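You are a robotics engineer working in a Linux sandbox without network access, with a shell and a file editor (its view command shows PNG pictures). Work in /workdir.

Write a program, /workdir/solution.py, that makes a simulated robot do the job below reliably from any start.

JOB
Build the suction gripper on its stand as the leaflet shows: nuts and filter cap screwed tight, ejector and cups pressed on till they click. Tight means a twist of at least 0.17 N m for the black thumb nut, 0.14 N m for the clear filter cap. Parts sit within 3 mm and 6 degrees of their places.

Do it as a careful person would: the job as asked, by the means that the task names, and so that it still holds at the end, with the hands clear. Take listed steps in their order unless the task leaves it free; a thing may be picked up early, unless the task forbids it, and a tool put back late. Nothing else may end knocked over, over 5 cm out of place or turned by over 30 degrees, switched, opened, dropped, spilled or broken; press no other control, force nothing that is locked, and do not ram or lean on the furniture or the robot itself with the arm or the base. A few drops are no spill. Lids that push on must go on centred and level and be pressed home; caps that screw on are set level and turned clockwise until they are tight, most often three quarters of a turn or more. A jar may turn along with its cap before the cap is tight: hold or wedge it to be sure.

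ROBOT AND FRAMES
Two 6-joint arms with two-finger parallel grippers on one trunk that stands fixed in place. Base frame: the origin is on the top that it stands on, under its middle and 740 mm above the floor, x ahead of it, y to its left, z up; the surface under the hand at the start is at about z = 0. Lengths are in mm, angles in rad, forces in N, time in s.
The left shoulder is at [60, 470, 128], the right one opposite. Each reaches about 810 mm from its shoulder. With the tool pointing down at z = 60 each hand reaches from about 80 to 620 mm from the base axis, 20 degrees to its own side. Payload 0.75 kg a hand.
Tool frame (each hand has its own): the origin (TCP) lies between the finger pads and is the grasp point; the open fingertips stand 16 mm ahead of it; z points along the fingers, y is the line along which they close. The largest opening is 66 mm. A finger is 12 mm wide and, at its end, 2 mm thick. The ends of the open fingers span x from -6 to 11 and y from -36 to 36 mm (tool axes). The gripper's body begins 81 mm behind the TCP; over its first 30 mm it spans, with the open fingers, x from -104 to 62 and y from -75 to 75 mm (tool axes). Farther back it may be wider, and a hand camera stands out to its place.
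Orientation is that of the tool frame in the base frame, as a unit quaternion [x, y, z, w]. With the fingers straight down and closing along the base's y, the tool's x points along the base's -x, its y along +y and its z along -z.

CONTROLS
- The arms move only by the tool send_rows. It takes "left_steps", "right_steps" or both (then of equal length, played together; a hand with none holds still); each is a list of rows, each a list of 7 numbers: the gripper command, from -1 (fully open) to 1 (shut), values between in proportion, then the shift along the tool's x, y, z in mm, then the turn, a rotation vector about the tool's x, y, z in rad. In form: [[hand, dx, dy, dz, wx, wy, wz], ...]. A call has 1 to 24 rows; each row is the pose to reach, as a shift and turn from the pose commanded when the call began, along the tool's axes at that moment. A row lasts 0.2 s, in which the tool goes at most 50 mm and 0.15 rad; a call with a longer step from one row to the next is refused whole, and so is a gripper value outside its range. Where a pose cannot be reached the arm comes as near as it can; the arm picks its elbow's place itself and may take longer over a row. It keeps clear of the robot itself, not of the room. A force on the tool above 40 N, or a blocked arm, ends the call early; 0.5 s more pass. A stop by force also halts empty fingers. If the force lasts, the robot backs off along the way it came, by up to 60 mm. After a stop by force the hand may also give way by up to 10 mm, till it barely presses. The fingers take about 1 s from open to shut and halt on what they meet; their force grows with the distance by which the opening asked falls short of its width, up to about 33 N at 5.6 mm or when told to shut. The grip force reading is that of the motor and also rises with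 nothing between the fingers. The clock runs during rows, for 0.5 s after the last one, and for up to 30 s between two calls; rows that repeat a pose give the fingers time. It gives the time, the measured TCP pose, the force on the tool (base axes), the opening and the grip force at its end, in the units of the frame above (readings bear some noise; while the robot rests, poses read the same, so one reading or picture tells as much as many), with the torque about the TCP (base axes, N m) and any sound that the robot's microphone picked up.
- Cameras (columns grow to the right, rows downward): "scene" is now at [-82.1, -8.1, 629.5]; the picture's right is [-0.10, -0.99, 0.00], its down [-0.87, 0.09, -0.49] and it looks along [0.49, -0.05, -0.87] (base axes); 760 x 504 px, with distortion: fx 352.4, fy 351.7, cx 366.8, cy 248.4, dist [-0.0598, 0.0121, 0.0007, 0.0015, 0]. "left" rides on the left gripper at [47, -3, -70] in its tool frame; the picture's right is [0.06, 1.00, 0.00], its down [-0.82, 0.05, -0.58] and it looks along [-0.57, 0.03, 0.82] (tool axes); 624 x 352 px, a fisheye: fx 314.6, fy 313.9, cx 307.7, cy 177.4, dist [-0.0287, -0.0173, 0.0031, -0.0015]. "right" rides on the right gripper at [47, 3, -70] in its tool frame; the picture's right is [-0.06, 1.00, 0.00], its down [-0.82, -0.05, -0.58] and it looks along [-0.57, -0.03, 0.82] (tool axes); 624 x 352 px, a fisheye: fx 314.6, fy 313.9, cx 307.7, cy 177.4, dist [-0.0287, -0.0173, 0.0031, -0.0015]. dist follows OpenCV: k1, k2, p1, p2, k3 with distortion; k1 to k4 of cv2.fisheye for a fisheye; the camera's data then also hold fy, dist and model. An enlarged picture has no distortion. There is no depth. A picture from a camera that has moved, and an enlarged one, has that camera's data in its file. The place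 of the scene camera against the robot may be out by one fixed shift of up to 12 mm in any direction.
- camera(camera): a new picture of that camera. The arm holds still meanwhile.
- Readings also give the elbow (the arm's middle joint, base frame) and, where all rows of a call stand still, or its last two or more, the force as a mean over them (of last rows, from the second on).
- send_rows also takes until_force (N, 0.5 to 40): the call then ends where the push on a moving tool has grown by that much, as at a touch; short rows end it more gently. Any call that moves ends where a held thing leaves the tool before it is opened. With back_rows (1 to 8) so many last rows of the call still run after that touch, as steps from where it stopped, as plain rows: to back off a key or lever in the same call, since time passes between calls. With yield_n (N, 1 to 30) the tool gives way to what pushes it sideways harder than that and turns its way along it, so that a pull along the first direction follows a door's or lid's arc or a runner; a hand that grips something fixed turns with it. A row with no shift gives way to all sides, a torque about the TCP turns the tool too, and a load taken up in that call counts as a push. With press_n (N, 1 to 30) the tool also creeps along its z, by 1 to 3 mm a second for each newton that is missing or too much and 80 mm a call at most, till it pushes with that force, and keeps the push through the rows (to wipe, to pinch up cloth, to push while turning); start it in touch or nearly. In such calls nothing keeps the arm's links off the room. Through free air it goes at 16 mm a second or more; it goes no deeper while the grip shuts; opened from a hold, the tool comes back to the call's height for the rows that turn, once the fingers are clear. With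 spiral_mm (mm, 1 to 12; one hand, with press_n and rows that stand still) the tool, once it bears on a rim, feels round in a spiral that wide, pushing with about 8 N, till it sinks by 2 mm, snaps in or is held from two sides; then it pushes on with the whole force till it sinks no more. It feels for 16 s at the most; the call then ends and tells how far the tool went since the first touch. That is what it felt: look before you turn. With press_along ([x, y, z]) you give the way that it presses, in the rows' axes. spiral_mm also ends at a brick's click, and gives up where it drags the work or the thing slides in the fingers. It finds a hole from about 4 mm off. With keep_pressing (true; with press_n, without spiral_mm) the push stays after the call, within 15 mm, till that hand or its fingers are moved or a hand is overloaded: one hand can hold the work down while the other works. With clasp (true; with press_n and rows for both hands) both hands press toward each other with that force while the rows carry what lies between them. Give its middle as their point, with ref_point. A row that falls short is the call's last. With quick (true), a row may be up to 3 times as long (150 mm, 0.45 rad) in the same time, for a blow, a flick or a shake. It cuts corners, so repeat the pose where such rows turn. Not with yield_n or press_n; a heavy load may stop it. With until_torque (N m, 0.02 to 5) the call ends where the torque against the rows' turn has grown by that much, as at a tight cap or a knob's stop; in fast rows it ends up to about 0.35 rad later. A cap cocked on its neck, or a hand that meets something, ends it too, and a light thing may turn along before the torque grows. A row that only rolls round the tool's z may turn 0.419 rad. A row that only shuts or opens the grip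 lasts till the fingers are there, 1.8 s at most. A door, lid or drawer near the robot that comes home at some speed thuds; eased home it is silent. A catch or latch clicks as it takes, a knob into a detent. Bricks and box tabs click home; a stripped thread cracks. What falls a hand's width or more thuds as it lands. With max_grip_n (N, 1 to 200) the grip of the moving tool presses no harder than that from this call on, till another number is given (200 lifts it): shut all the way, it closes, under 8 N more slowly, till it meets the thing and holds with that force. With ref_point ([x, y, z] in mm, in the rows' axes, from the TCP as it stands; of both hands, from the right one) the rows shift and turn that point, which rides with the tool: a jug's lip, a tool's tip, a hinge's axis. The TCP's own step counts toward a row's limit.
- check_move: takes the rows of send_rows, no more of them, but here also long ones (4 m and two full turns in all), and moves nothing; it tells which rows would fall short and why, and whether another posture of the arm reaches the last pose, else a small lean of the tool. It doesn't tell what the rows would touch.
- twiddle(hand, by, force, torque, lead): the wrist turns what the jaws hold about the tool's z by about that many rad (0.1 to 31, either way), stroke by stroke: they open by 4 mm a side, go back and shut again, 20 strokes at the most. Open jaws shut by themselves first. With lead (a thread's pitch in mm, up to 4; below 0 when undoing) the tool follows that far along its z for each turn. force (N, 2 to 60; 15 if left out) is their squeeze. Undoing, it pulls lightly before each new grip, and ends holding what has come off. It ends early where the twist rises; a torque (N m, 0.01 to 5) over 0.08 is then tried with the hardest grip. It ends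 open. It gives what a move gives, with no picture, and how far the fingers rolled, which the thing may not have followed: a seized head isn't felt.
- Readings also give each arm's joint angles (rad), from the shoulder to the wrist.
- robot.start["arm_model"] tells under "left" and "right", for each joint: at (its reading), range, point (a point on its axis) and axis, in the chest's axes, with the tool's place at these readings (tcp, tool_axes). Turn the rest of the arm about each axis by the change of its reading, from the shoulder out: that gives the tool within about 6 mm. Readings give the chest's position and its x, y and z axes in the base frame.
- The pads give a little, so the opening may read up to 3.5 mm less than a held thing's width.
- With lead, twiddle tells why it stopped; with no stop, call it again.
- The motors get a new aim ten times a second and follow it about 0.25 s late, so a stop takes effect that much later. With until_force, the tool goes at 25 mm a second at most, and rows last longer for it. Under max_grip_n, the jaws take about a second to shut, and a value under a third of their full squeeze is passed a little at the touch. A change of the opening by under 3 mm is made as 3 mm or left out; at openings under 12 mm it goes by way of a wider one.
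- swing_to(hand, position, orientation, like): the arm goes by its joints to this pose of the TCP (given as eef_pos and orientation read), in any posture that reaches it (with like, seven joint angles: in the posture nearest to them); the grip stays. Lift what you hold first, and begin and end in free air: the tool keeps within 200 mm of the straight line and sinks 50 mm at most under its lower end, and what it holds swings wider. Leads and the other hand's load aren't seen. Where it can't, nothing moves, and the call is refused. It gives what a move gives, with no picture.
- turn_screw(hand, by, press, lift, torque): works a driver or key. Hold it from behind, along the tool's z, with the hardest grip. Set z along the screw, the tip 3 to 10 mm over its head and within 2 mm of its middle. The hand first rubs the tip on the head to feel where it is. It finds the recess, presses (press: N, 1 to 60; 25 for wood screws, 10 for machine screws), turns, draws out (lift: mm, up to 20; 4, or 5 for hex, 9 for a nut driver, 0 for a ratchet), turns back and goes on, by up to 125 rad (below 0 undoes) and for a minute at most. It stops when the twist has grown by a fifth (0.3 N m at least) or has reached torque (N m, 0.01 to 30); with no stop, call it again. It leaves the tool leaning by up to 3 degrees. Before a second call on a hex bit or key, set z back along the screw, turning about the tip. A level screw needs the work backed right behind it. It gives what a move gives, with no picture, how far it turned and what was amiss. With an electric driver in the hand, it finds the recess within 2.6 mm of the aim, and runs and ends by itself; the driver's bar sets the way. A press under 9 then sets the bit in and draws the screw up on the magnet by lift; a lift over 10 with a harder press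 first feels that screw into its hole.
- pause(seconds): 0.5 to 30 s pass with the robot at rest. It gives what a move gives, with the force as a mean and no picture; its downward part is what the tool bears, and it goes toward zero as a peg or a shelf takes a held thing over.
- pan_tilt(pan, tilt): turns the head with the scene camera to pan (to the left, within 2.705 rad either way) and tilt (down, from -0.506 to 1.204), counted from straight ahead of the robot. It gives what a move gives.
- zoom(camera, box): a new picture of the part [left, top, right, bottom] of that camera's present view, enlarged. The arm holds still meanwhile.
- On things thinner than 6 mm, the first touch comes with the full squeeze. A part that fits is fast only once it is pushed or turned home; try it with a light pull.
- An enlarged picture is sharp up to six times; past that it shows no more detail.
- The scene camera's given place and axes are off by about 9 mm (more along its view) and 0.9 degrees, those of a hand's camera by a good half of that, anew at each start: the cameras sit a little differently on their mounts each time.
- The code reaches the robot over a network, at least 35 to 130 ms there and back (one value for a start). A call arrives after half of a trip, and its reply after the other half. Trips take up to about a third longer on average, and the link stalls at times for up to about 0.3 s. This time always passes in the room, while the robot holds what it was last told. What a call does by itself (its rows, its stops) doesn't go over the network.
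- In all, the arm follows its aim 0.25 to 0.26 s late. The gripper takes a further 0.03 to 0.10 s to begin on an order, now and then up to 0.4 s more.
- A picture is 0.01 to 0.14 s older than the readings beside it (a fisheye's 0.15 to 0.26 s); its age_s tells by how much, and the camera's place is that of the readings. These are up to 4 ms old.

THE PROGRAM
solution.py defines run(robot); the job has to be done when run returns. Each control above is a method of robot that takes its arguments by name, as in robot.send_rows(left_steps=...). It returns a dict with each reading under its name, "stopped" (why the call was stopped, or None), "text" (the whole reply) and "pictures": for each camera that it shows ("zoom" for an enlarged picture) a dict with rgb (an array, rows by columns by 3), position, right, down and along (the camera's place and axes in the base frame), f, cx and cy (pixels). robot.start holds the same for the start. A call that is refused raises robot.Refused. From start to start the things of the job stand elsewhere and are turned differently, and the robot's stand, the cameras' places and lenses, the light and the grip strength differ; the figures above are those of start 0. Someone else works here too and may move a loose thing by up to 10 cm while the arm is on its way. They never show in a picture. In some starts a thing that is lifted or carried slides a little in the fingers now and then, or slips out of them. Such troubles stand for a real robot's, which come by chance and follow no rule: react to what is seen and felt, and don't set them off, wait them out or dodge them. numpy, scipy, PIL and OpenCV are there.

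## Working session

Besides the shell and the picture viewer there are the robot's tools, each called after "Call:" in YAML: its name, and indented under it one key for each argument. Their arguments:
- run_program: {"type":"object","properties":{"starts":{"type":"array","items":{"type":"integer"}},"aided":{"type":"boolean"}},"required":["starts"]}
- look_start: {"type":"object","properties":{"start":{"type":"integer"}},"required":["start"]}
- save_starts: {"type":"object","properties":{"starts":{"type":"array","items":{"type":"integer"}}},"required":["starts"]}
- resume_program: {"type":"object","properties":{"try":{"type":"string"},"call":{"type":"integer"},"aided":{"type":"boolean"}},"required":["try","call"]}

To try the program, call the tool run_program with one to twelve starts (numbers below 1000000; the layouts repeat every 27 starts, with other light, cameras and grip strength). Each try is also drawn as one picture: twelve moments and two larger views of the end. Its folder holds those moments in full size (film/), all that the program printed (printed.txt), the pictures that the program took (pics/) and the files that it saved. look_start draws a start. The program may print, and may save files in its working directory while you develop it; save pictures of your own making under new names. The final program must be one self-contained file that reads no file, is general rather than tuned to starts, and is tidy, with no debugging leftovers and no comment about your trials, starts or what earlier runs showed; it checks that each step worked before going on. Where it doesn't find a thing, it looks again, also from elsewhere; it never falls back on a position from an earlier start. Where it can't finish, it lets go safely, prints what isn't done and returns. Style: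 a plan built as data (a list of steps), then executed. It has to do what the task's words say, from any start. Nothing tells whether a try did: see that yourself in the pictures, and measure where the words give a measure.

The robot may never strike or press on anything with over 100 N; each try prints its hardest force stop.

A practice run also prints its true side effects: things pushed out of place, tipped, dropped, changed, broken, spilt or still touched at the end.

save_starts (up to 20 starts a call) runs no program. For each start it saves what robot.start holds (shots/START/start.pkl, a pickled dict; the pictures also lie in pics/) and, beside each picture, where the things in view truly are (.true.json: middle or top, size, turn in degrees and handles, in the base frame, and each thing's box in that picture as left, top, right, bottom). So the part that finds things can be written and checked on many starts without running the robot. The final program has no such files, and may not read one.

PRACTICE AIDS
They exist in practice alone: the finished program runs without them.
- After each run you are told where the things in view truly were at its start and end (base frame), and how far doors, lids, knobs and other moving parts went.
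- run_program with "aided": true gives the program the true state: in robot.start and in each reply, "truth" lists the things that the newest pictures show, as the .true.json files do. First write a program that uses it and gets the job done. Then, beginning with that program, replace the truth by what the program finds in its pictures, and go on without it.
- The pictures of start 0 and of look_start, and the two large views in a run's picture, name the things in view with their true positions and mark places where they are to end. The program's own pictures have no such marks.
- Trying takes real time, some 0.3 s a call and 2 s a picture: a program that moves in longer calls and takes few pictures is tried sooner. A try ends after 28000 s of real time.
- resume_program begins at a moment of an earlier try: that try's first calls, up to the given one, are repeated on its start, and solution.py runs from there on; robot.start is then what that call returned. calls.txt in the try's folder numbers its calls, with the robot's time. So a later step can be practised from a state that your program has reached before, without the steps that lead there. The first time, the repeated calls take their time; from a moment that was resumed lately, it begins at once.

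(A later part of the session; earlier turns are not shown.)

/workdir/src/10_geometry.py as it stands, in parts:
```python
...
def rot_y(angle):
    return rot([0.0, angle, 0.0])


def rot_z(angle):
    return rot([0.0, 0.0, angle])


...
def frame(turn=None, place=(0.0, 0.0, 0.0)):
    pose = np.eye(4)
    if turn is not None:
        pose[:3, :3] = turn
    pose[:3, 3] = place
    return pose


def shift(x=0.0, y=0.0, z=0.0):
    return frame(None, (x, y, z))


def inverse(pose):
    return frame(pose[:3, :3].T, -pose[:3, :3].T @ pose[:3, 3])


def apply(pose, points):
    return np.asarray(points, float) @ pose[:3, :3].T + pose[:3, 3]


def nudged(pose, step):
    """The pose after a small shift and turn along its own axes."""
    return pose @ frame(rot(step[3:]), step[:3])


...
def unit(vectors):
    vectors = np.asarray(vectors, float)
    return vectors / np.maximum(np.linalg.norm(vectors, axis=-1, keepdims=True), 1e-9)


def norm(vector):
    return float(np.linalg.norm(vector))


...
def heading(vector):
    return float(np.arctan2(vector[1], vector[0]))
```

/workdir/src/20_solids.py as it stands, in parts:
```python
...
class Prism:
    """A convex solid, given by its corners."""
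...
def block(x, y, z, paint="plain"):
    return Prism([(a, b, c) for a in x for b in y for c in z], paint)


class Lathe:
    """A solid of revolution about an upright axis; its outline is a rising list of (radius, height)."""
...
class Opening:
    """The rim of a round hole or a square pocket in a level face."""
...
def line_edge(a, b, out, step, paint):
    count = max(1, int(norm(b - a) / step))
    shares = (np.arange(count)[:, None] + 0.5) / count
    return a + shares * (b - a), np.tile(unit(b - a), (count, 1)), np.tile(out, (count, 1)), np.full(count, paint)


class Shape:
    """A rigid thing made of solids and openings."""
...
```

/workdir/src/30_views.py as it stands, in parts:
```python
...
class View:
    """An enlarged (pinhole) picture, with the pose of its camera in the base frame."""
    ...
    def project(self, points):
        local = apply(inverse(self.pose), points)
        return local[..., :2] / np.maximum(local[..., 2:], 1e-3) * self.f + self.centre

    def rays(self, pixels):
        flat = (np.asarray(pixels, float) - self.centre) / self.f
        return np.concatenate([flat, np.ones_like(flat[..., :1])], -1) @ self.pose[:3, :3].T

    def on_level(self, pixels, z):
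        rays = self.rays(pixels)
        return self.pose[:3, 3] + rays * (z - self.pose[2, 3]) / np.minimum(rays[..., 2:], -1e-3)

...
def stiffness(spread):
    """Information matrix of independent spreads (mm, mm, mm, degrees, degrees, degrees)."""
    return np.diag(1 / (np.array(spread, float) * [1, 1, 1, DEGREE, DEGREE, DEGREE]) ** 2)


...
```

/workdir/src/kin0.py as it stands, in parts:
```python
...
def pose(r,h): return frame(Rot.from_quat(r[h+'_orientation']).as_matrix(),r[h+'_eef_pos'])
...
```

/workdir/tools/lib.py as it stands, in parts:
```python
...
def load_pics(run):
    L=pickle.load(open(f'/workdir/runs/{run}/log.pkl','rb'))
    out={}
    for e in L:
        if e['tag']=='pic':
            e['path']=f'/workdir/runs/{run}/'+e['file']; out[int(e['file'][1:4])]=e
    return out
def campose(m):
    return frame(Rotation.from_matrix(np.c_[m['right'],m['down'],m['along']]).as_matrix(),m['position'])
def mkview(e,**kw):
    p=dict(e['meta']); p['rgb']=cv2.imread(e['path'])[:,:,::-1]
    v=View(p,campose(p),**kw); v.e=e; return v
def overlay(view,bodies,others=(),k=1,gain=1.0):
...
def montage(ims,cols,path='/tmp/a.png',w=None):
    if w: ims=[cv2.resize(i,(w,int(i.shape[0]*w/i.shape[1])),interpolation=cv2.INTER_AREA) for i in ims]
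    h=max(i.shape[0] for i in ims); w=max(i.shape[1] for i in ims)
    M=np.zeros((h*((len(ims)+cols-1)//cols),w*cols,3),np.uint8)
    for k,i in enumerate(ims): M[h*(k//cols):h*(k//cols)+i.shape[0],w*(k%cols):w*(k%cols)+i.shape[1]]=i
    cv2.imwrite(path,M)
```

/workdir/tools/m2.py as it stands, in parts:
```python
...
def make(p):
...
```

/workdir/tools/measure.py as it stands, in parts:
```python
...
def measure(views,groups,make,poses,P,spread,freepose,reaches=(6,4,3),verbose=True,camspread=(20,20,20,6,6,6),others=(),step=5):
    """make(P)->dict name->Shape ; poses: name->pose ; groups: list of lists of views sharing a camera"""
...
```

View /tmp/a.png

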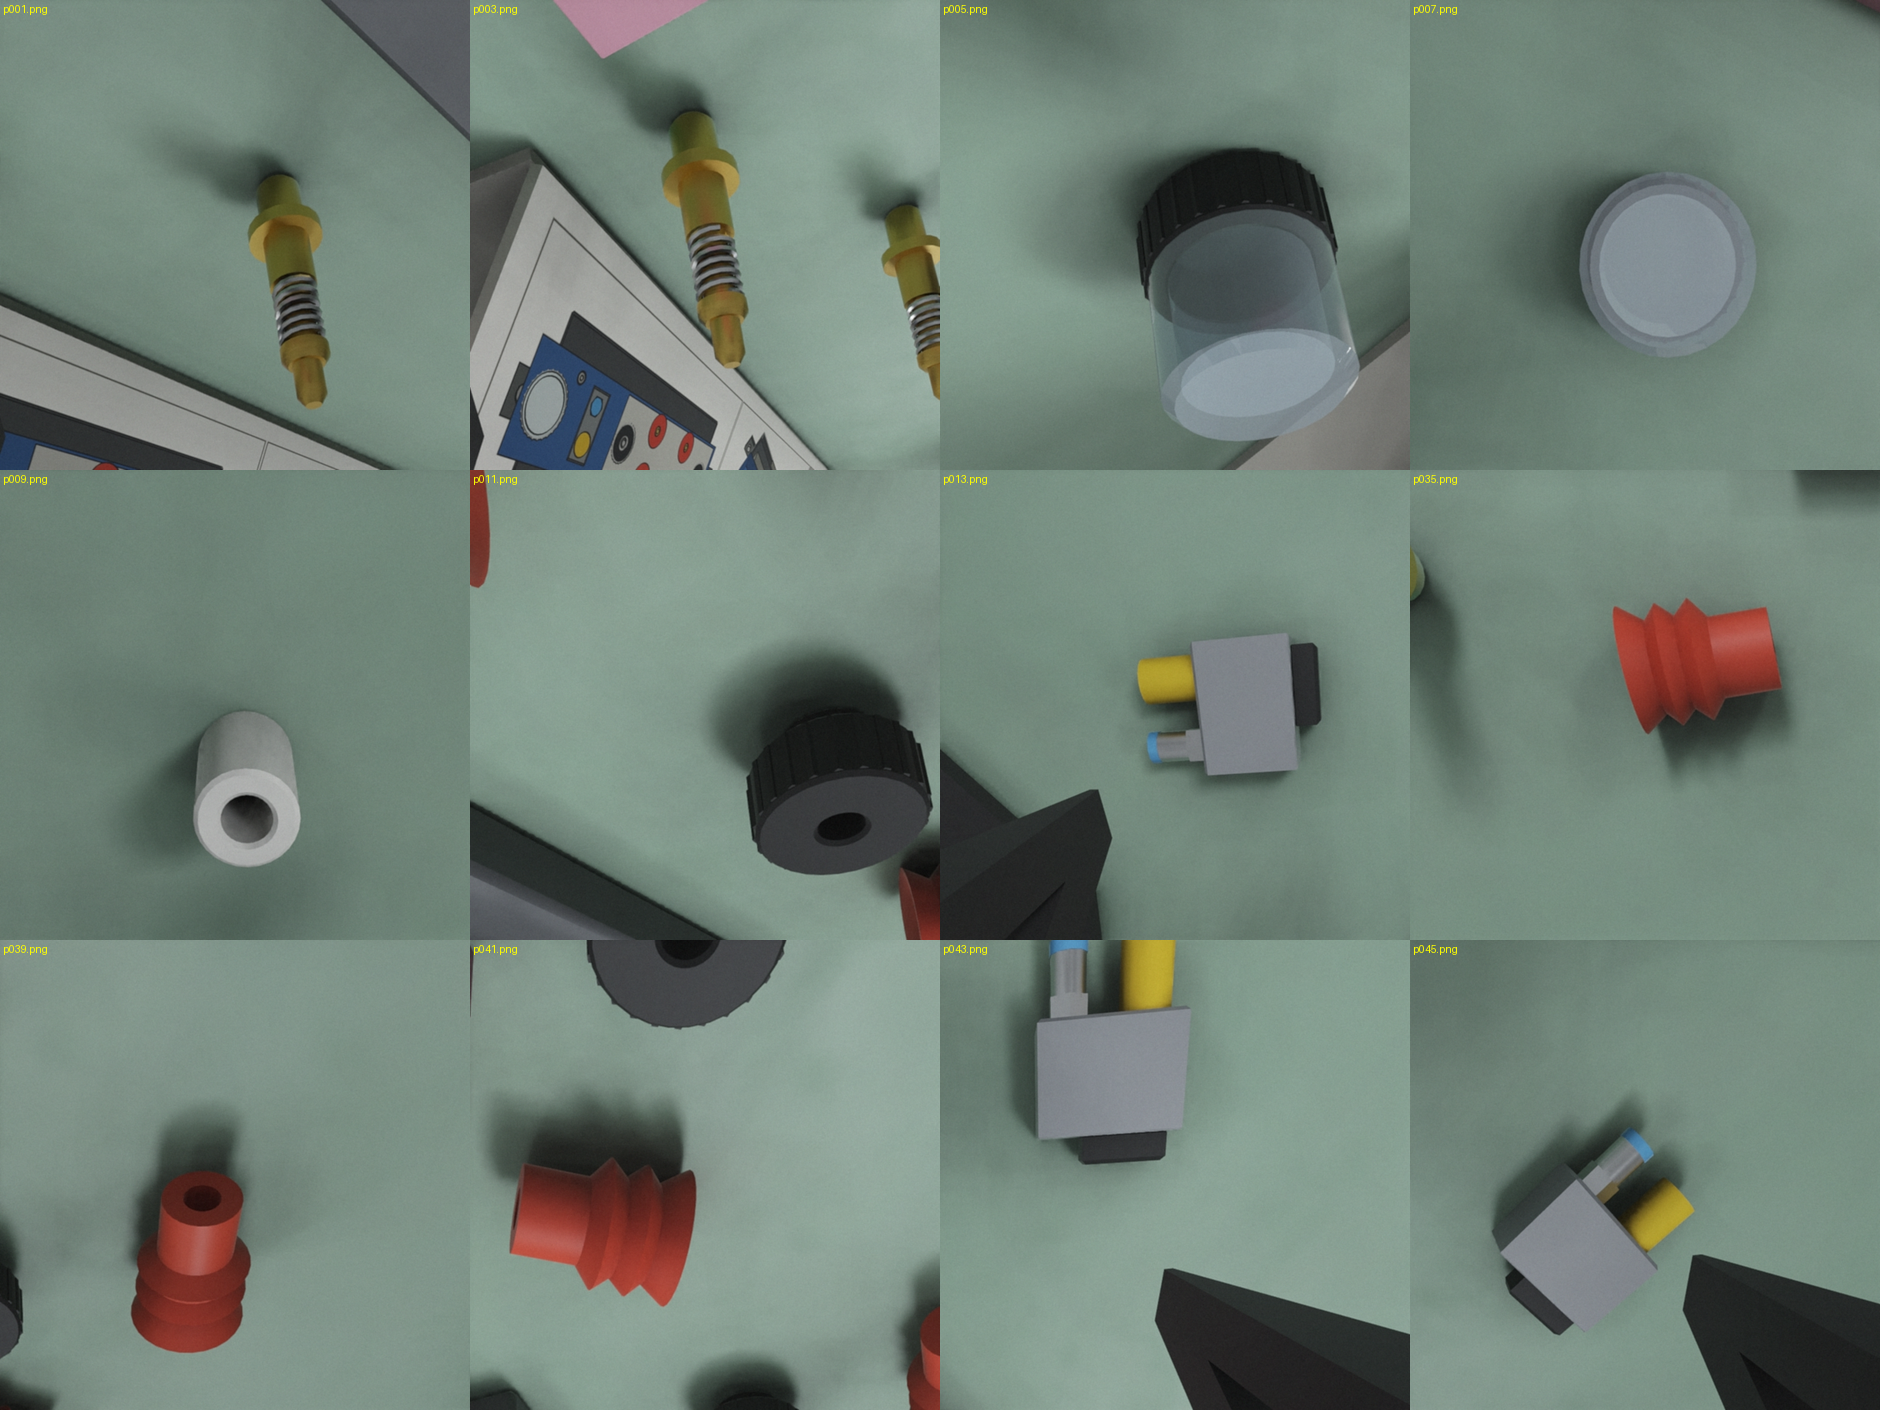

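```bash
cd /workdir; cat > tools/m3.py <<'EOF'
exec(open('/workdir/tools/measure.py').read())
E2=load_pics('010_start0'); E7=load_pics('007_start0')
k=624/470
def seat(v,pts,pix):
    # turn and move the camera so that the points fall on the pixels (weak prior)
    from scipy.optimize import least_squares
    T=v.pose.copy()
    def f(x):
        v.pose=nudged(T,x); return np.r_[(v.project(np.array(pts,float))-np.array(pix)*k).ravel(),x[:3]/6,x[3:]/0.05]
    v.pose=nudged(T,least_squares(f,np.zeros(6),x_scale=[1,1,1,.01,.01,.01]).x)
    return v
def rel(e,pose):
    v=mkview(e); v.pose=inverse(pose)@v.pose; return v
ims=[]
def go(views,make,P,spread,reaches=(8,6,4,3,2)):
    B=measure(views,[[v] for v in views],lambda p:dict(a=make(p)),dict(a=np.eye(4)),P,spread,{},reaches=reaches,step=4)
    for v in views:
        c=v.project(B['a'].middle); im=overlay(v,[B['a']],gain=1.4); im=cv2.getRectSubPix(im,(400,420),tuple(map(float,c))); ims.append(im)
    return B['a']
# plunger
V=[seat(rel(E2[1],shift(378,-38)),[(0,0,55),(0,0,12)],[(314,405),(284,232)]),seat(rel(E2[3],shift(410,-103)),[(0,0,55),(0,0,12)],[(262,365),(230,173)])]
go(V,lambda p:Shape(Lathe([(p['fr']-p['fc'],0),(p['fr'],p['fc']*2),(p['fr'],p['z1']),(p['R'],p['z1']),(p['R'],p['z2']),(p['sr'],p['z2']),(p['sr'],p['z3']),(p['pr'],p['z3']),(p['pr'],p['z4']),(p['cr'],p['z4']),(p['cr'],p['z5']),(p['ct'],p['z6']),(p['br'],p['z6']),(p['br'],p['z7']),(p['tr'],55)])),
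  dict(fr=5,fc=0.6,z1=10,R=8,z2=14,sr=5,z3=27,pr=4.4,z4=41,cr=4.8,z5=44,ct=4,z6=45,br=3,z7=52,tr=1.7),{'*':1.5,'R':0,'fc':0})
# cap
V=[seat(rel(E2[5],shift(470,-174)),[(0,0,36),(0,0,10)],[(320,388),(298,262)]),seat(rel(E2[7],shift(470,-174)),[(0,0,36)],[(258,264)])]
go(V,lambda p:Shape(Lathe([(p['R'],0),(p['R'],p['z1']),(p['r'],p['z1']),(p['r'],36)])),dict(R=16.3,z1=10,r=15),{'*':1.5})
# filter
V=[seat(rel(E2[9],shift(394,-463)),[(0,0,22),(0,0,0)],[(247,349),(245,283)])]
go(V,lambda p:Shape(Lathe([(6.5,0),(7,.5),(7,21.5),(6.5,22)]),Opening((0,0,22),p['h'])),dict(h=3.9),{'*':1})
# nut
V=[seat(rel(E2[11],shift(204,-49)),[(0,0,15)],[(372,356)])]
go(V,lambda p:Shape(Lathe([(p['hr'],0),(p['hr'],p['z']),(p['R'],p['z']),(p['R'],15)]),Opening((0,0,15),p['h'])),dict(hr=7,z=4,R=11.8,h=4),{'*':1,'R':0})
# cup
def lying(c,yaw,tilt): return frame(rot_z(yaw*DEGREE)@rot_y(tilt*DEGREE),c)@shift(z=-13.5)
def cupview(e,c,a,b):
    v=mkview(e); p=v.on_level(np.array([a,b])*k,10); v.pose=inverse(lying(c,heading(p[1]-p[0])/DEGREE,88))@v.pose
    return seat(v,[(0,0,0),(0,0,27)],[a,b])
V=[cupview(E7[35],(201,-1,10),(364,178),(222,200)),cupview(E7[39],(213,-123,10),(202,258),(187,372)),cupview(E7[41],(213,-123,10),(48,269),(208,298))]
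go(V,lambda p:Shape(Lathe([(p['s'],0),(p['s'],p['z1']),(p['r1'],p['z2']),(p['r2'],p['z3']),(p['r3'],p['z4']),(p['r4'],p['z5']),(11,27)]),Opening((0,0,0),p['h'],facing=-1)),
  dict(s=7,z1=11,r1=10.5,z2=14,r2=8.5,z3=17,r3=10.5,z4=20,r4=8.5,z5=23,h=3),{'*':1.5})
# ejector: x thickness, y width (plug toward +y), z up
def ej(p): return Shape(block((-9,9),(-20,20),(p['z0'],p['z1'])),block((-p['a'],p['a']),(p['y0'],p['y1']),(0,p['z0'])),Lathe([(p['yr'],p['z1']),(p['yr'],p['yz']-.5),(p['yr']-.5,p['yz'])],at=(0,p['yy'])),
   Lathe([(p['hr'],p['z1']),(p['hr'],p['hz']),(p['br'],p['hz']),(p['br'],p['bz'])],at=(0,p['by'])))
def ejview(e,pix):
    v=mkview(e); pts=[(9,-20,8),(9,20,8),(9,20,38),(9,-20,38)]
    best=[]
    for s in(1,-1):
        q=np.array(pts)*[s,1,1]; w=v.on_level(np.array(pix)*k,18); z=unit(w[3]-w[0]); x=UP*s; R=np.c_[x,np.cross(z,x),z]
        best.append((norm(apply(frame(R,w.mean(0)-R@q.mean(0)),q)-w),s,R,q,w))
    _,s,R,q,w=min(best,key=lambda b:b[0]); v.pose=inverse(frame(R,w.mean(0)-R@q.mean(0)))@v.pose; return seat(v,q,pix)
V=[ejview(E2[13],[(357,299),(348,163),(252,172),(268,304)]),ejview(E7[43],[(98,199),(243,188),(250,70),(97,82)]),ejview(E7[45],[(90,312),(176,391),(248,329),(167,239)])]
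go(V,ej,dict(z0=8,z1=38,a=5,y0=-7,y1=17,yr=6.5,yz=56,yy=9,hr=5,hz=43,br=4.5,bz=54,by=-11),{'*':1.5,'yz':0})
montage(ims,4)
EOF
time python tools/m3.py
```

```text
fr=4.75(0.04), z1=11.71(0.07), z2=14.73(0.06), sr=4.91(0.02), z3=29.23(0.06), pr=4.80(0.02), z4=41.72(0.05), cr=4.90(0.03), z5=44.42(0.07), ct=3.02(0.06), z6=45.99(0.06), br=2.98(0.02), z7=52.81(0.10), tr=1.59(0.06)
rms ['0.48/48%', '0.33/84%']
R=15.80(0.03), z1=12.20(0.04), r=14.76(0.04)
rms ['0.43/59%', '0.27/99%']
h=3.33(0.03)
rms ['0.37/62%']
hr=6.70(0.06), z=5.02(0.04), h=4.00(0.02)
rms ['0.42/79%']
s=7.09(0.02), z1=10.99(0.03), r1=10.52(0.03), z2=14.02(0.02), r2=8.14(0.04), z3=16.95(0.03), r3=10.50(0.03), z4=20.02(0.03), r4=8.12(0.05), z5=22.46(0.03), h=3.35(0.10)
rms ['0.44/30%', '0.31/89%']
z0=7.84(0.04), z1=37.03(0.04), a=5.01(0.14), y0=-6.94(0.06), y1=16.93(0.07), yr=6.87(0.02), yy=9.65(0.04), hr=5.52(0.06), hz=44.04(0.05), br=4.17(0.03), bz=54.07(0.06), by=-10.74(0.04)
rms ['0.35/80%', '0.39/94%', '0.30/87%']
real	0m2.322s
user	0m2.302s
sys	0m0.127s
```

View /tmp/a.png

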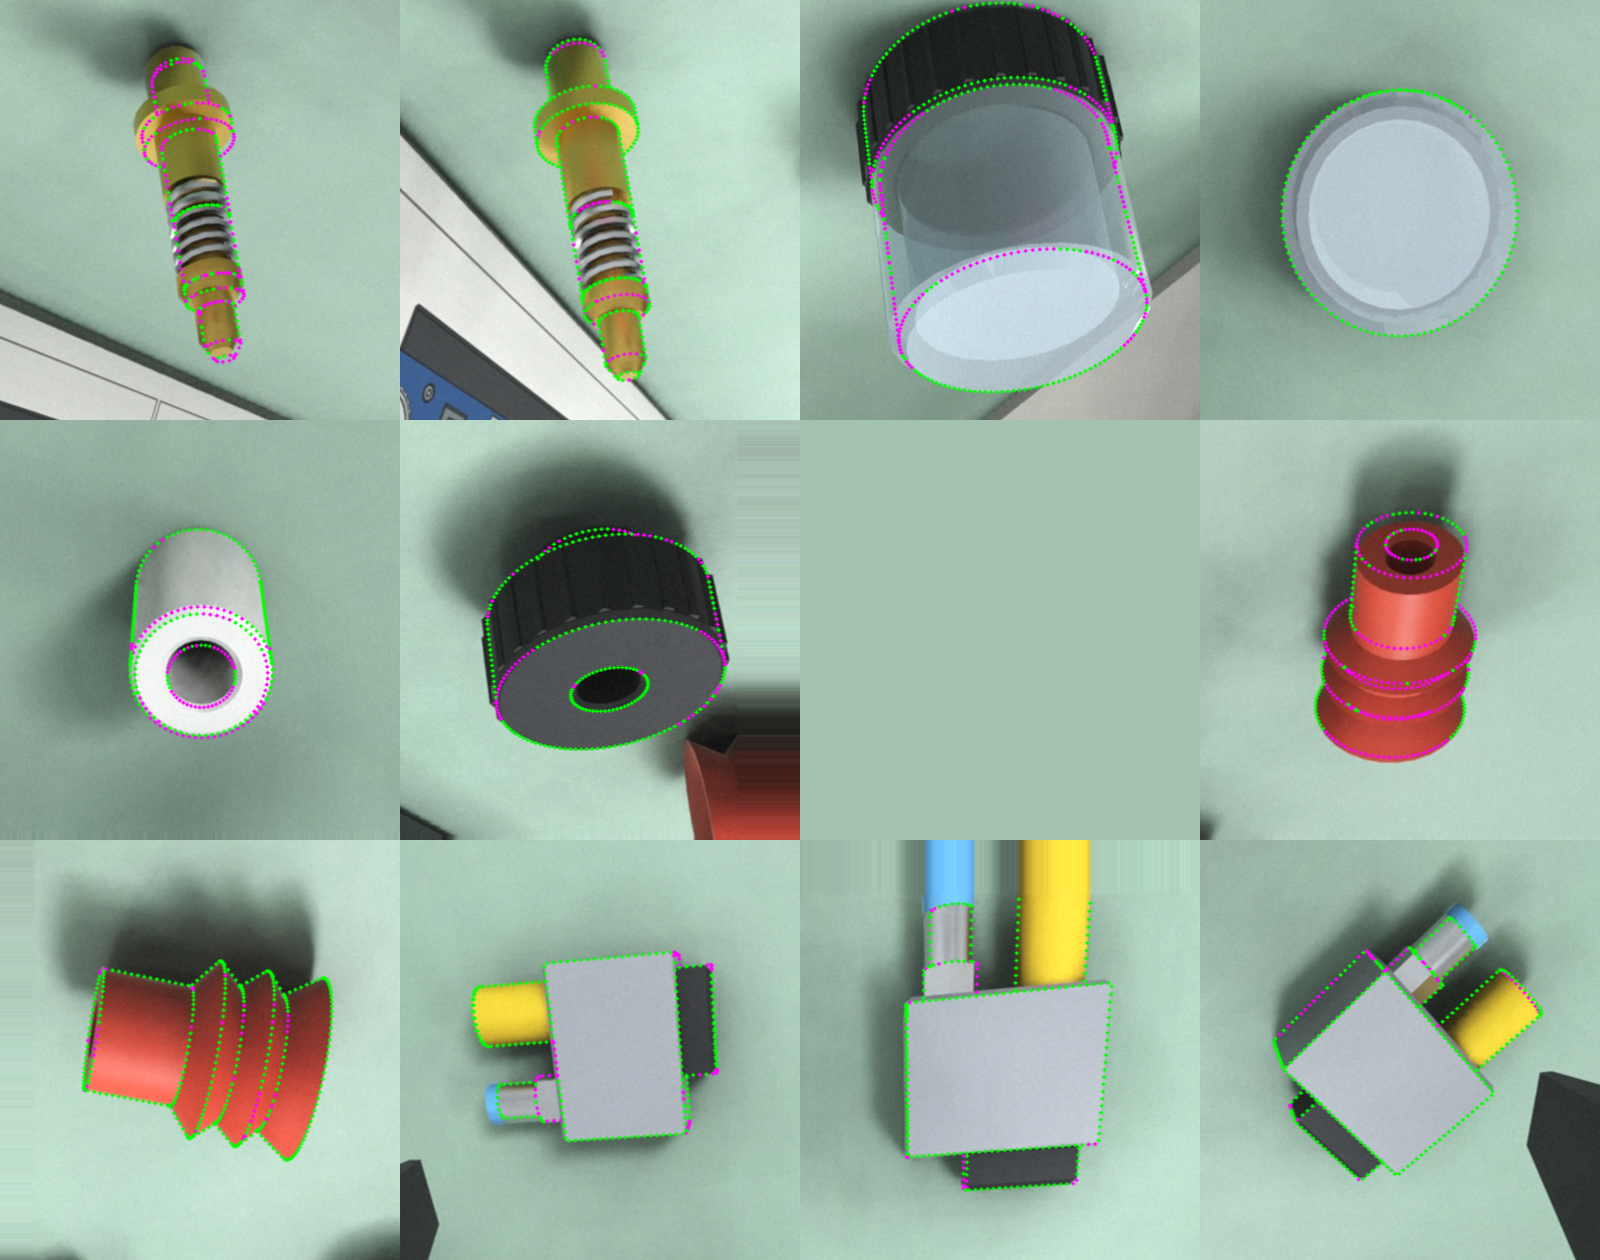

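```bash
cd /workdir; cat > /tmp/f.py <<'EOF'
exec(open('/workdir/tools/lib.py').read())
E=load_pics('009_start0'); E2=load_pics('010_start0')
ims=[]
for e,h in [(E[i],'left') for i in(21,22,24)]+[(E2[i],'right') for i in(16,17,19)]:
    im=cv2.imread(e['path']).astype(np.float32); ims.append(np.clip(255*(im/130)**0.8,0,255).astype(np.uint8))
    r=e['r']; T=frame(Rotation.from_quat(r[h+'_orientation']).as_matrix(),r[h+'_eef_pos']); C=inverse(T)@campose(e['meta'])
    print(h,r[h+'_grip_width'],r[h+'_grip_force'],e['meta']['f'],e['meta']['cx'],e['meta']['cy'],C[:3].round(3).tolist())
montage(ims,3)
EOF
python /tmp/f.py
```

```text
left 0.0 23.0 403.8 301.4 315.1 [[0.058, -0.817, -0.574, 46.906], [0.998, 0.047, 0.034, -2.885], [-0.001, -0.575, 0.818, -70.219]]
left 16.1 0.0 403.8 301.4 315.1 [[0.058, -0.816, -0.574, 46.847], [0.998, 0.049, 0.032, -2.765], [0.001, -0.575, 0.818, -70.512]]
left 66.0 0.1 403.8 301.4 315.1 [[0.059, -0.817, -0.574, 46.625], [0.998, 0.048, 0.033, -3.006], [0.0, -0.575, 0.818, -70.287]]
right 0.0 23.2 403.8 301.4 315.1 [[-0.061, -0.817, -0.574, 47.033], [0.998, -0.049, -0.036, 3.47], [0.001, -0.575, 0.818, -69.37]]
right 16.1 0.1 403.8 301.4 315.1 [[-0.062, -0.817, -0.574, 47.257], [0.998, -0.05, -0.035, 3.213], [0.0, -0.575, 0.818, -69.66]]
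right 66.0 0.1 403.8 301.4 315.1 [[-0.061, -0.816, -0.574, 47.402], [0.998, -0.05, -0.036, 3.579], [0.001, -0.575, 0.818, -69.271]]
```

View /tmp/a.png

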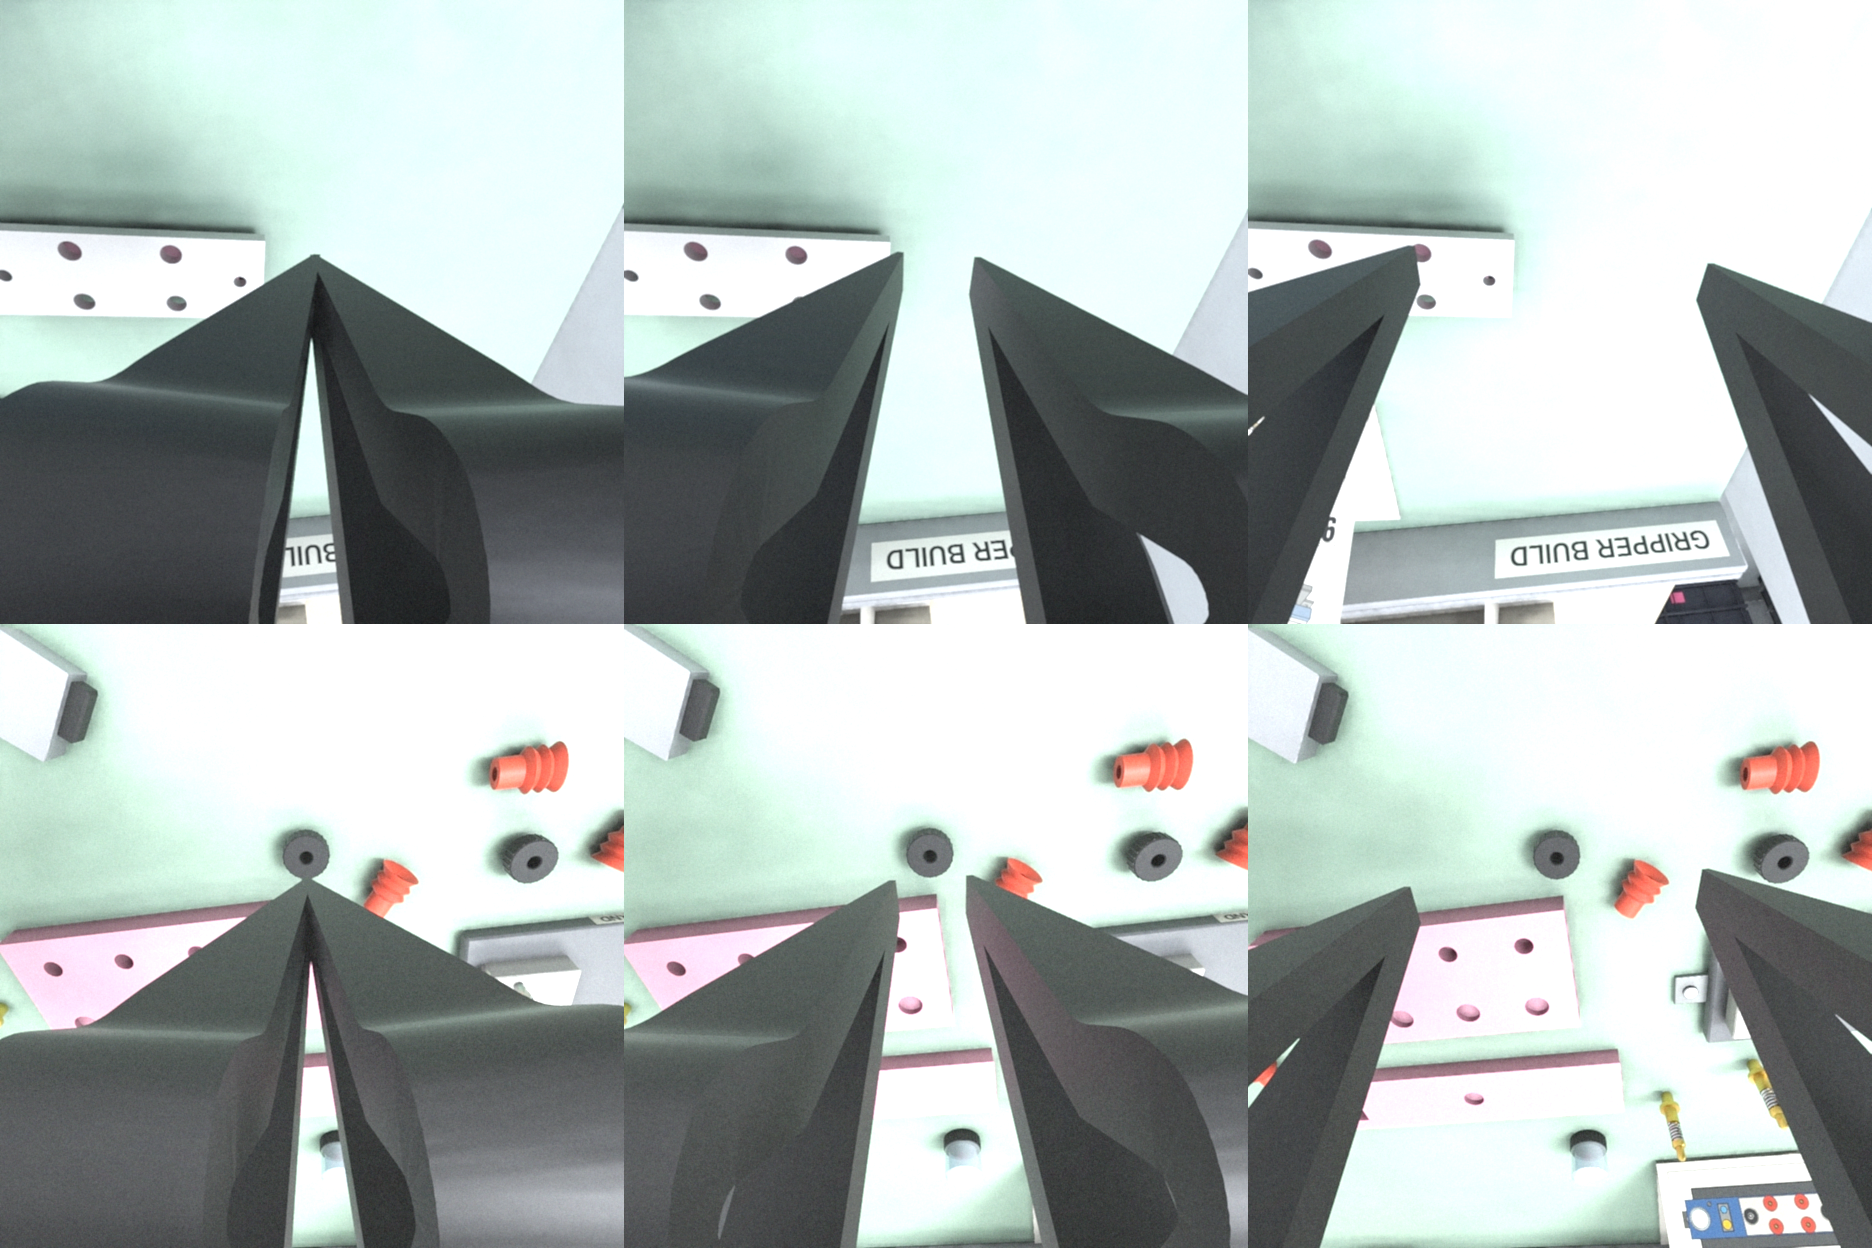

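```bash
cd /workdir; cat > tools/m4.py <<'EOF'
exec(open('/workdir/tools/measure.py').read())
from scipy.optimize import least_squares
E=load_pics('009_start0'); E2=load_pics('010_start0')
def nominal(s):
    al=unit([-0.574,-0.034*s,0.818]); r=np.array([-0.06*s,1,0.]); r=unit(r-al*(r@al)); return frame(np.c_[r,np.cross(al,r),al],(47,3*s,-70))
def undist(p,f=403.8):
    u,v=np.meshgrid(np.arange(624.),np.arange(624.)); x=(u-311.5)/f; y=(v-311.5)/f; r=np.hypot(x,y); t=np.arctan(r); k=p['dist']
    td=t*(1+k[0]*t**2+k[1]*t**4+k[2]*t**6+k[3]*t**8); s=td/np.maximum(r,1e-9)
    return dict(rgb=cv2.remap(p['rgb'],(x*s*p['f']+p['cx']).astype(np.float32),(y*s*p['fy']+p['cy']).astype(np.float32),cv2.INTER_CUBIC,borderMode=cv2.BORDER_REPLICATE),f=f,cx=311.5,cy=311.5)
if __name__=='__main__':
  # corners by parallax
  for h,s,EE,i,pts in[('left',-1,E,24,dict(tip_top=[(168,246),(464,264)],tip_bot=[(171,285),(449,300)],apex=[(137,315),(489,331)])),('right',1,E2,19,dict(tip_top=[(162,263),(456,245)],tip_bot=[(171,298),(449,283)],apex=[(137,331),(487,313)]))]:
    v=mkview(EE[i]); v.pose=nominal(s)
    for n,p in pts.items():
        r=v.rays(np.array(p,float)); o=v.pose[:3,3]; A=np.array([[r[0,0],-r[1,0]],[r[0,2],-r[1,2]],[-r[0,1],r[1,1]]]); t=np.linalg.lstsq(A,[0,0,66],rcond=None)[0]; print(h,n,o+r*t[:,None])
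  ims=[]
  for st in range(0,12,2):
    S=pickle.load(open(f'/workdir/shots/{st}/start.pkl','rb')); ims.append(undist(S['pictures']['right'])['rgb'][:,:,::-1])
  montage(ims,6,w=300)
EOF
python tools/m4.py
```

```text
left tip_top [[  6.79 -29.94  11.17]
 [  6.4   36.06  10.98]]
left tip_bot [[ -3.31 -30.59  11.34]
 [ -3.47  35.41  11.23]]
left apex [[  2.5  -30.7   -9.14]
 [  2.66  35.3   -9.03]]
right tip_top [[  5.92 -31.13  11.8 ]
 [  6.33  34.87  12.01]]
right tip_bot [[ -3.4  -31.32  11.63]
 [ -3.24  34.68  11.72]]
right apex [[  2.08 -31.14  -8.59]
 [  2.24  34.86  -8.48]]
```

View /tmp/a.png

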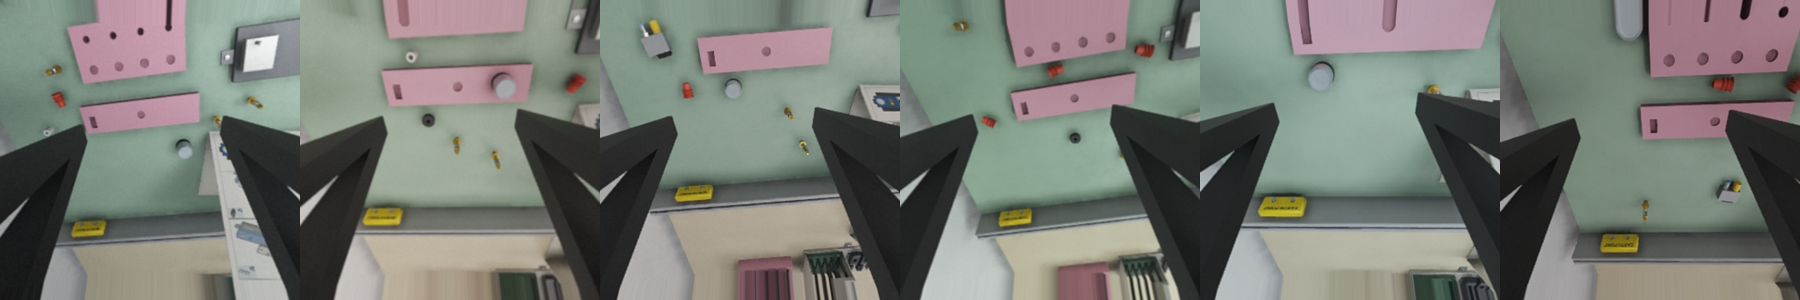

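```bash
cd /workdir; cat > tools/m5.py <<'EOF'
__name__='x'
exec(open('/workdir/tools/m4.py').read())
def finger(p,s,w):
    zb=-30
    c=[(p['x0'],0,p['zt']),(p['x1'],0,p['zt']),(p['x0'],p['t'],p['zt']),(p['x1'],p['t'],p['zt']),(p['xb0'],p['yi'],zb),(p['xb1'],p['yi'],zb),(p['xb0'],p['yo'],zb),(p['xb1'],p['yo'],zb)]
    return Prism([(x,s*(y+w/2+p['g']),z) for x,y,z in c])
def hole(p,s,w):
    f=lambda z:p['yi']*(p['zt']-z)/(p['zt']+30)
    return [(x,s*(f(z)+w/2+p['g']),z) for x,z in[(p['h0'],-30),(p['ax'],p['az']),(p['h1'],-30)]]
class Lines:
    def __init__(s,P,side): s.P=np.array(P); s.side=side
    def edges(s,eye,step):
        for a,b in zip(s.P,s.P[1:]): yield line_edge(a,b,np.array([0.3,-s.side,0]),step,0)
def mk(p,w):
    S=Shape(finger(p,1,w),finger(p,-1,w),spacing=50); S.pieces=S.pieces+(Lines(hole(p,1,w),1),Lines(hole(p,-1,w),-1)); S.radius=45.; return S
P=dict(x0=-3.3,x1=6.5,zt=12,t=1.5,xb0=-9,xb1=16,yi=2,yo=16,g=0,ax=2.3,az=-8.7,h0=-4,h1=8)
V=[]
for EE,ids,s in[(E,(21,22,23,24),-1),(E2,(16,17,18,19),1)]:
    g=[]
    for i in ids:
        v=mkview(EE[i]); v.pose=shift(y=-2.5 if s<0 else -1.8)@nominal(s); v.w=EE[i]['r'][('left' if s<0 else 'right')+'_grip_width']; g.append(v)
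    V.append(g)
# one shape per opening, each seen only by its own views
_e=View.edges
def ed(self,body,others=(),step=6.0):
    if abs(body.shape.w-self.w)>0.01: return np.zeros((0,3)),np.zeros((0,2)),np.zeros((0,2)),[]
    r=_e(self,body,(),step); k=r[0][:,2]>-27; return [x[k] for x in r]
View.edges=ed
def make(p):
    out={}
    for w in {v.w for g in V for v in g}: out[w]=mk(p,w); out[w].w=w
    return out
poses={w:np.eye(4) for w in make(P)}
B=measure(sum(V,[]),V,make,poses,P,{'*':3,'zt':0,'x0':0},{},reaches=(25,20,15,10,8,6,4,3,2),camspread=(4,4,4,.5,.5,.5))
for g,s in zip(V,(-1,1)): print(gap(g[0].pose,nominal(s))*[1,1,1,57,57,57])
montage([overlay(v,list(B.values()),gain=2.5) for g in V for v in g[1::2]],4,w=470)
b=B[66.0]; out=[]
for st in range(14):
    S=pickle.load(open(f'/workdir/shots/{st}/start.pkl','rb'))
    for h,s in(('left',-1),('right',1)):
        v=View(undist(S['pictures'][h]),nominal(s)); v.w=66.0; best=None
        for dy in(-4,0,4):
          for dx in(-3,3):
            v.pose=shift(dx,dy,0)@nominal(s); m,_=fit([v],[b],{v:stiffness((4,4,4,.5,.5,.5))},reaches=(24,14,8,4,2))
            if best is None or m[b]>best[0]: best=(m[b],v.pose)
        out.append(np.r_[s,best[0],gap(best[1],nominal(s))*[1,1,1,57,57,57]])
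out=np.array(out); print(out); ok=out[:,1]>0.6; print(out[ok].mean(0),out[ok].std(0))
EOF
time python tools/m5.py
```

```text
x1=6.70(0.08), t=-1.33(0.09), xb0=-16.45(0.30), xb1=15.59(0.27), yi=1.98(0.10), yo=17.73(0.17), g=1.30(0.09), ax=-0.22(0.53), az=-7.63(1.69), h0=-7.04(0.38), h1=6.20(0.30)
rms ['0.55/35%', '0.36/77%', '0.28/77%', '0.39/96%', '0.60/33%', '0.34/75%', '0.29/77%', '0.42/96%']
[ 0.41 -1.16 -0.11  0.7  -0.01  0.23]
[ 1.12 -3.53 -0.43 -1.03 -0.3  -0.4 ]
[[ -1.     0.93   0.21  -2.32   0.31   0.07  -0.04  -0.22]
 [  1.     0.82   0.98  -2.23  -0.02  -0.53  -0.35   0.04]
 [ -1.     0.74  -1.79   6.92   2.11   0.27  -1.24   1.58]
 [  1.     0.94  -3.32   0.31  -5.46  -0.02  -0.68   0.06]
 [ -1.     0.96  -0.89   3.75  -4.32  -0.42  -0.32  -0.68]
 [  1.     0.9    0.58  -0.21  -5.24   0.12  -0.88  -0.16]
 [ -1.     0.88   4.17   0.12  -9.09   0.14  -0.47  -0.15]
 [  1.     0.67   3.19   5.01   7.6    0.17   0.04   0.78]
 [ -1.     0.96   1.21   2.18  -1.49   0.01  -0.27  -0.31]
 [  1.     0.89  -3.66   2.82  -1.17   0.01   0.01   0.18]
 [ -1.     0.72  -0.89   2.33  -2.97   0.39  -0.4    1.39]
 [  1.     0.95  -0.2   -0.99  -8.46   0.12   0.38  -0.24]
 [ -1.     0.7   -1.81   4.38  -4.62  -0.06  -0.39   1.59]
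 [  1.     0.82  -3.09   2.64  -3.15  -0.51  -0.46   0.48]
 [ -1.     0.9    5.08   0.38 -10.22  -0.32  -0.34   0.23]
 [  1.     0.93   1.91  -3.06 -11.58   0.16   0.3   -0.03]
 [ -1.     0.88  -3.62  -0.91  -1.25  -0.36  -1.09   0.21]
 [  1.     0.46  -3.93  -2.68  13.44  -0.29   0.24  -1.57]
 [ -1.     0.92  -1.93   2.37  -7.71  -0.38  -0.75  -0.34]
 [  1.     0.85   1.68   2.91  -6.53  -0.43  -0.58  -0.09]
 [ -1.     0.94   0.66  -0.24  -0.74   0.26  -0.24  -0.75]
 [  1.     0.94  -5.06  -1.04   5.62   0.14  -0.12   0.01]
 [ -1.     0.95  -1.66   3.16  -6.47  -0.14  -0.6   -0.57]
 [  1.     0.95  -4.59  -2.31   3.18   0.04   0.27  -0.18]
 [ -1.     0.62  -4.41   3.26   3.71   0.1   -0.93  -0.02]
 [  1.     0.91   2.83  -2.66  -3.84   0.07  -0.17   0.43]
 [ -1.     0.92   3.49  -1.02  -9.67  -0.11  -0.16  -0.16]
 [  1.     0.41  -4.05  -0.02  -6.02  -0.15  -0.76  -0.54]]
[-0.08  0.87 -0.42  0.98 -3.13 -0.04 -0.36  0.12] [1.   0.1  2.82 2.61 4.92 0.25 0.4  0.61]
real	0m5.159s
user	0m5.046s
sys	0m0.321s
```

View /tmp/a.png

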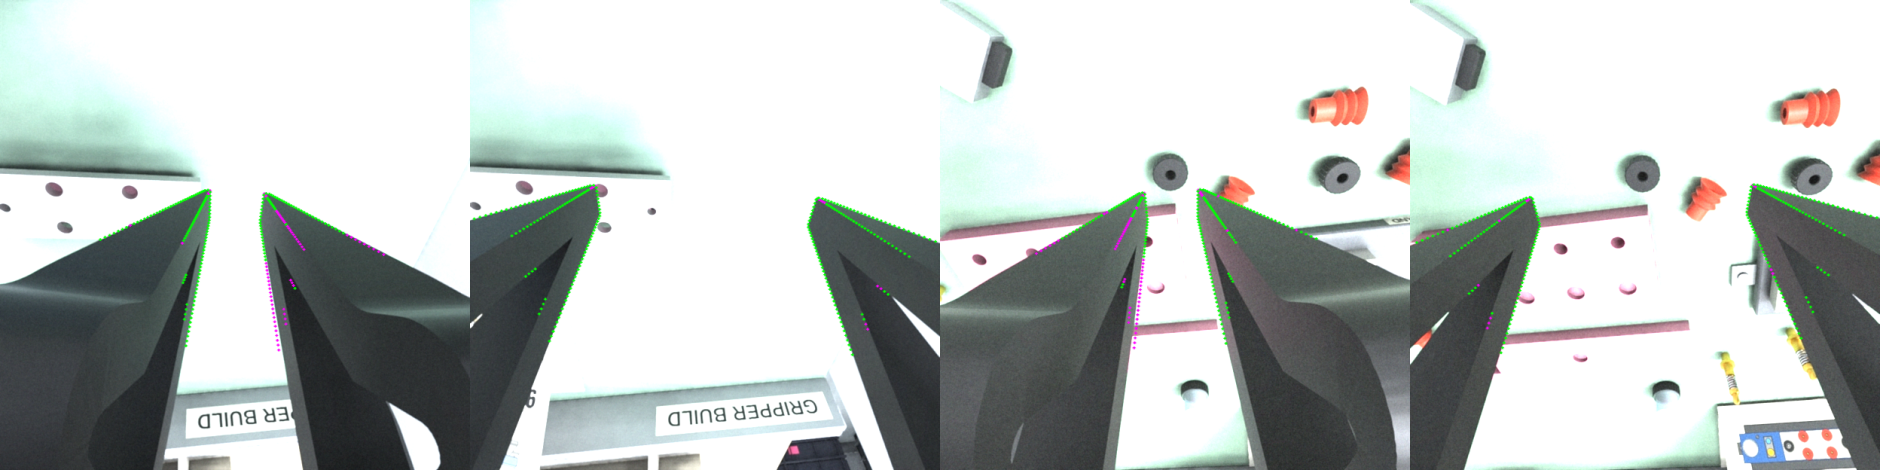

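```bash
cd /workdir; cat > /tmp/f.py <<'EOF'
exec(open('/workdir/tools/lib.py').read())
E=load_pics('009_start0')
ims=[]
for i in(23,24):
    im=cv2.imread(E[i]['path']).astype(np.float32)[224:]; im=np.clip(255*(im/90)**0.9,0,255).astype(np.uint8); im=cv2.resize(im,None,fx=2,fy=2,interpolation=cv2.INTER_CUBIC); ims.append(im); print(E[i]['r']['left_grip_width'])
montage(ims,1)
EOF
python /tmp/f.py
```

```text
33.1
66.0
```

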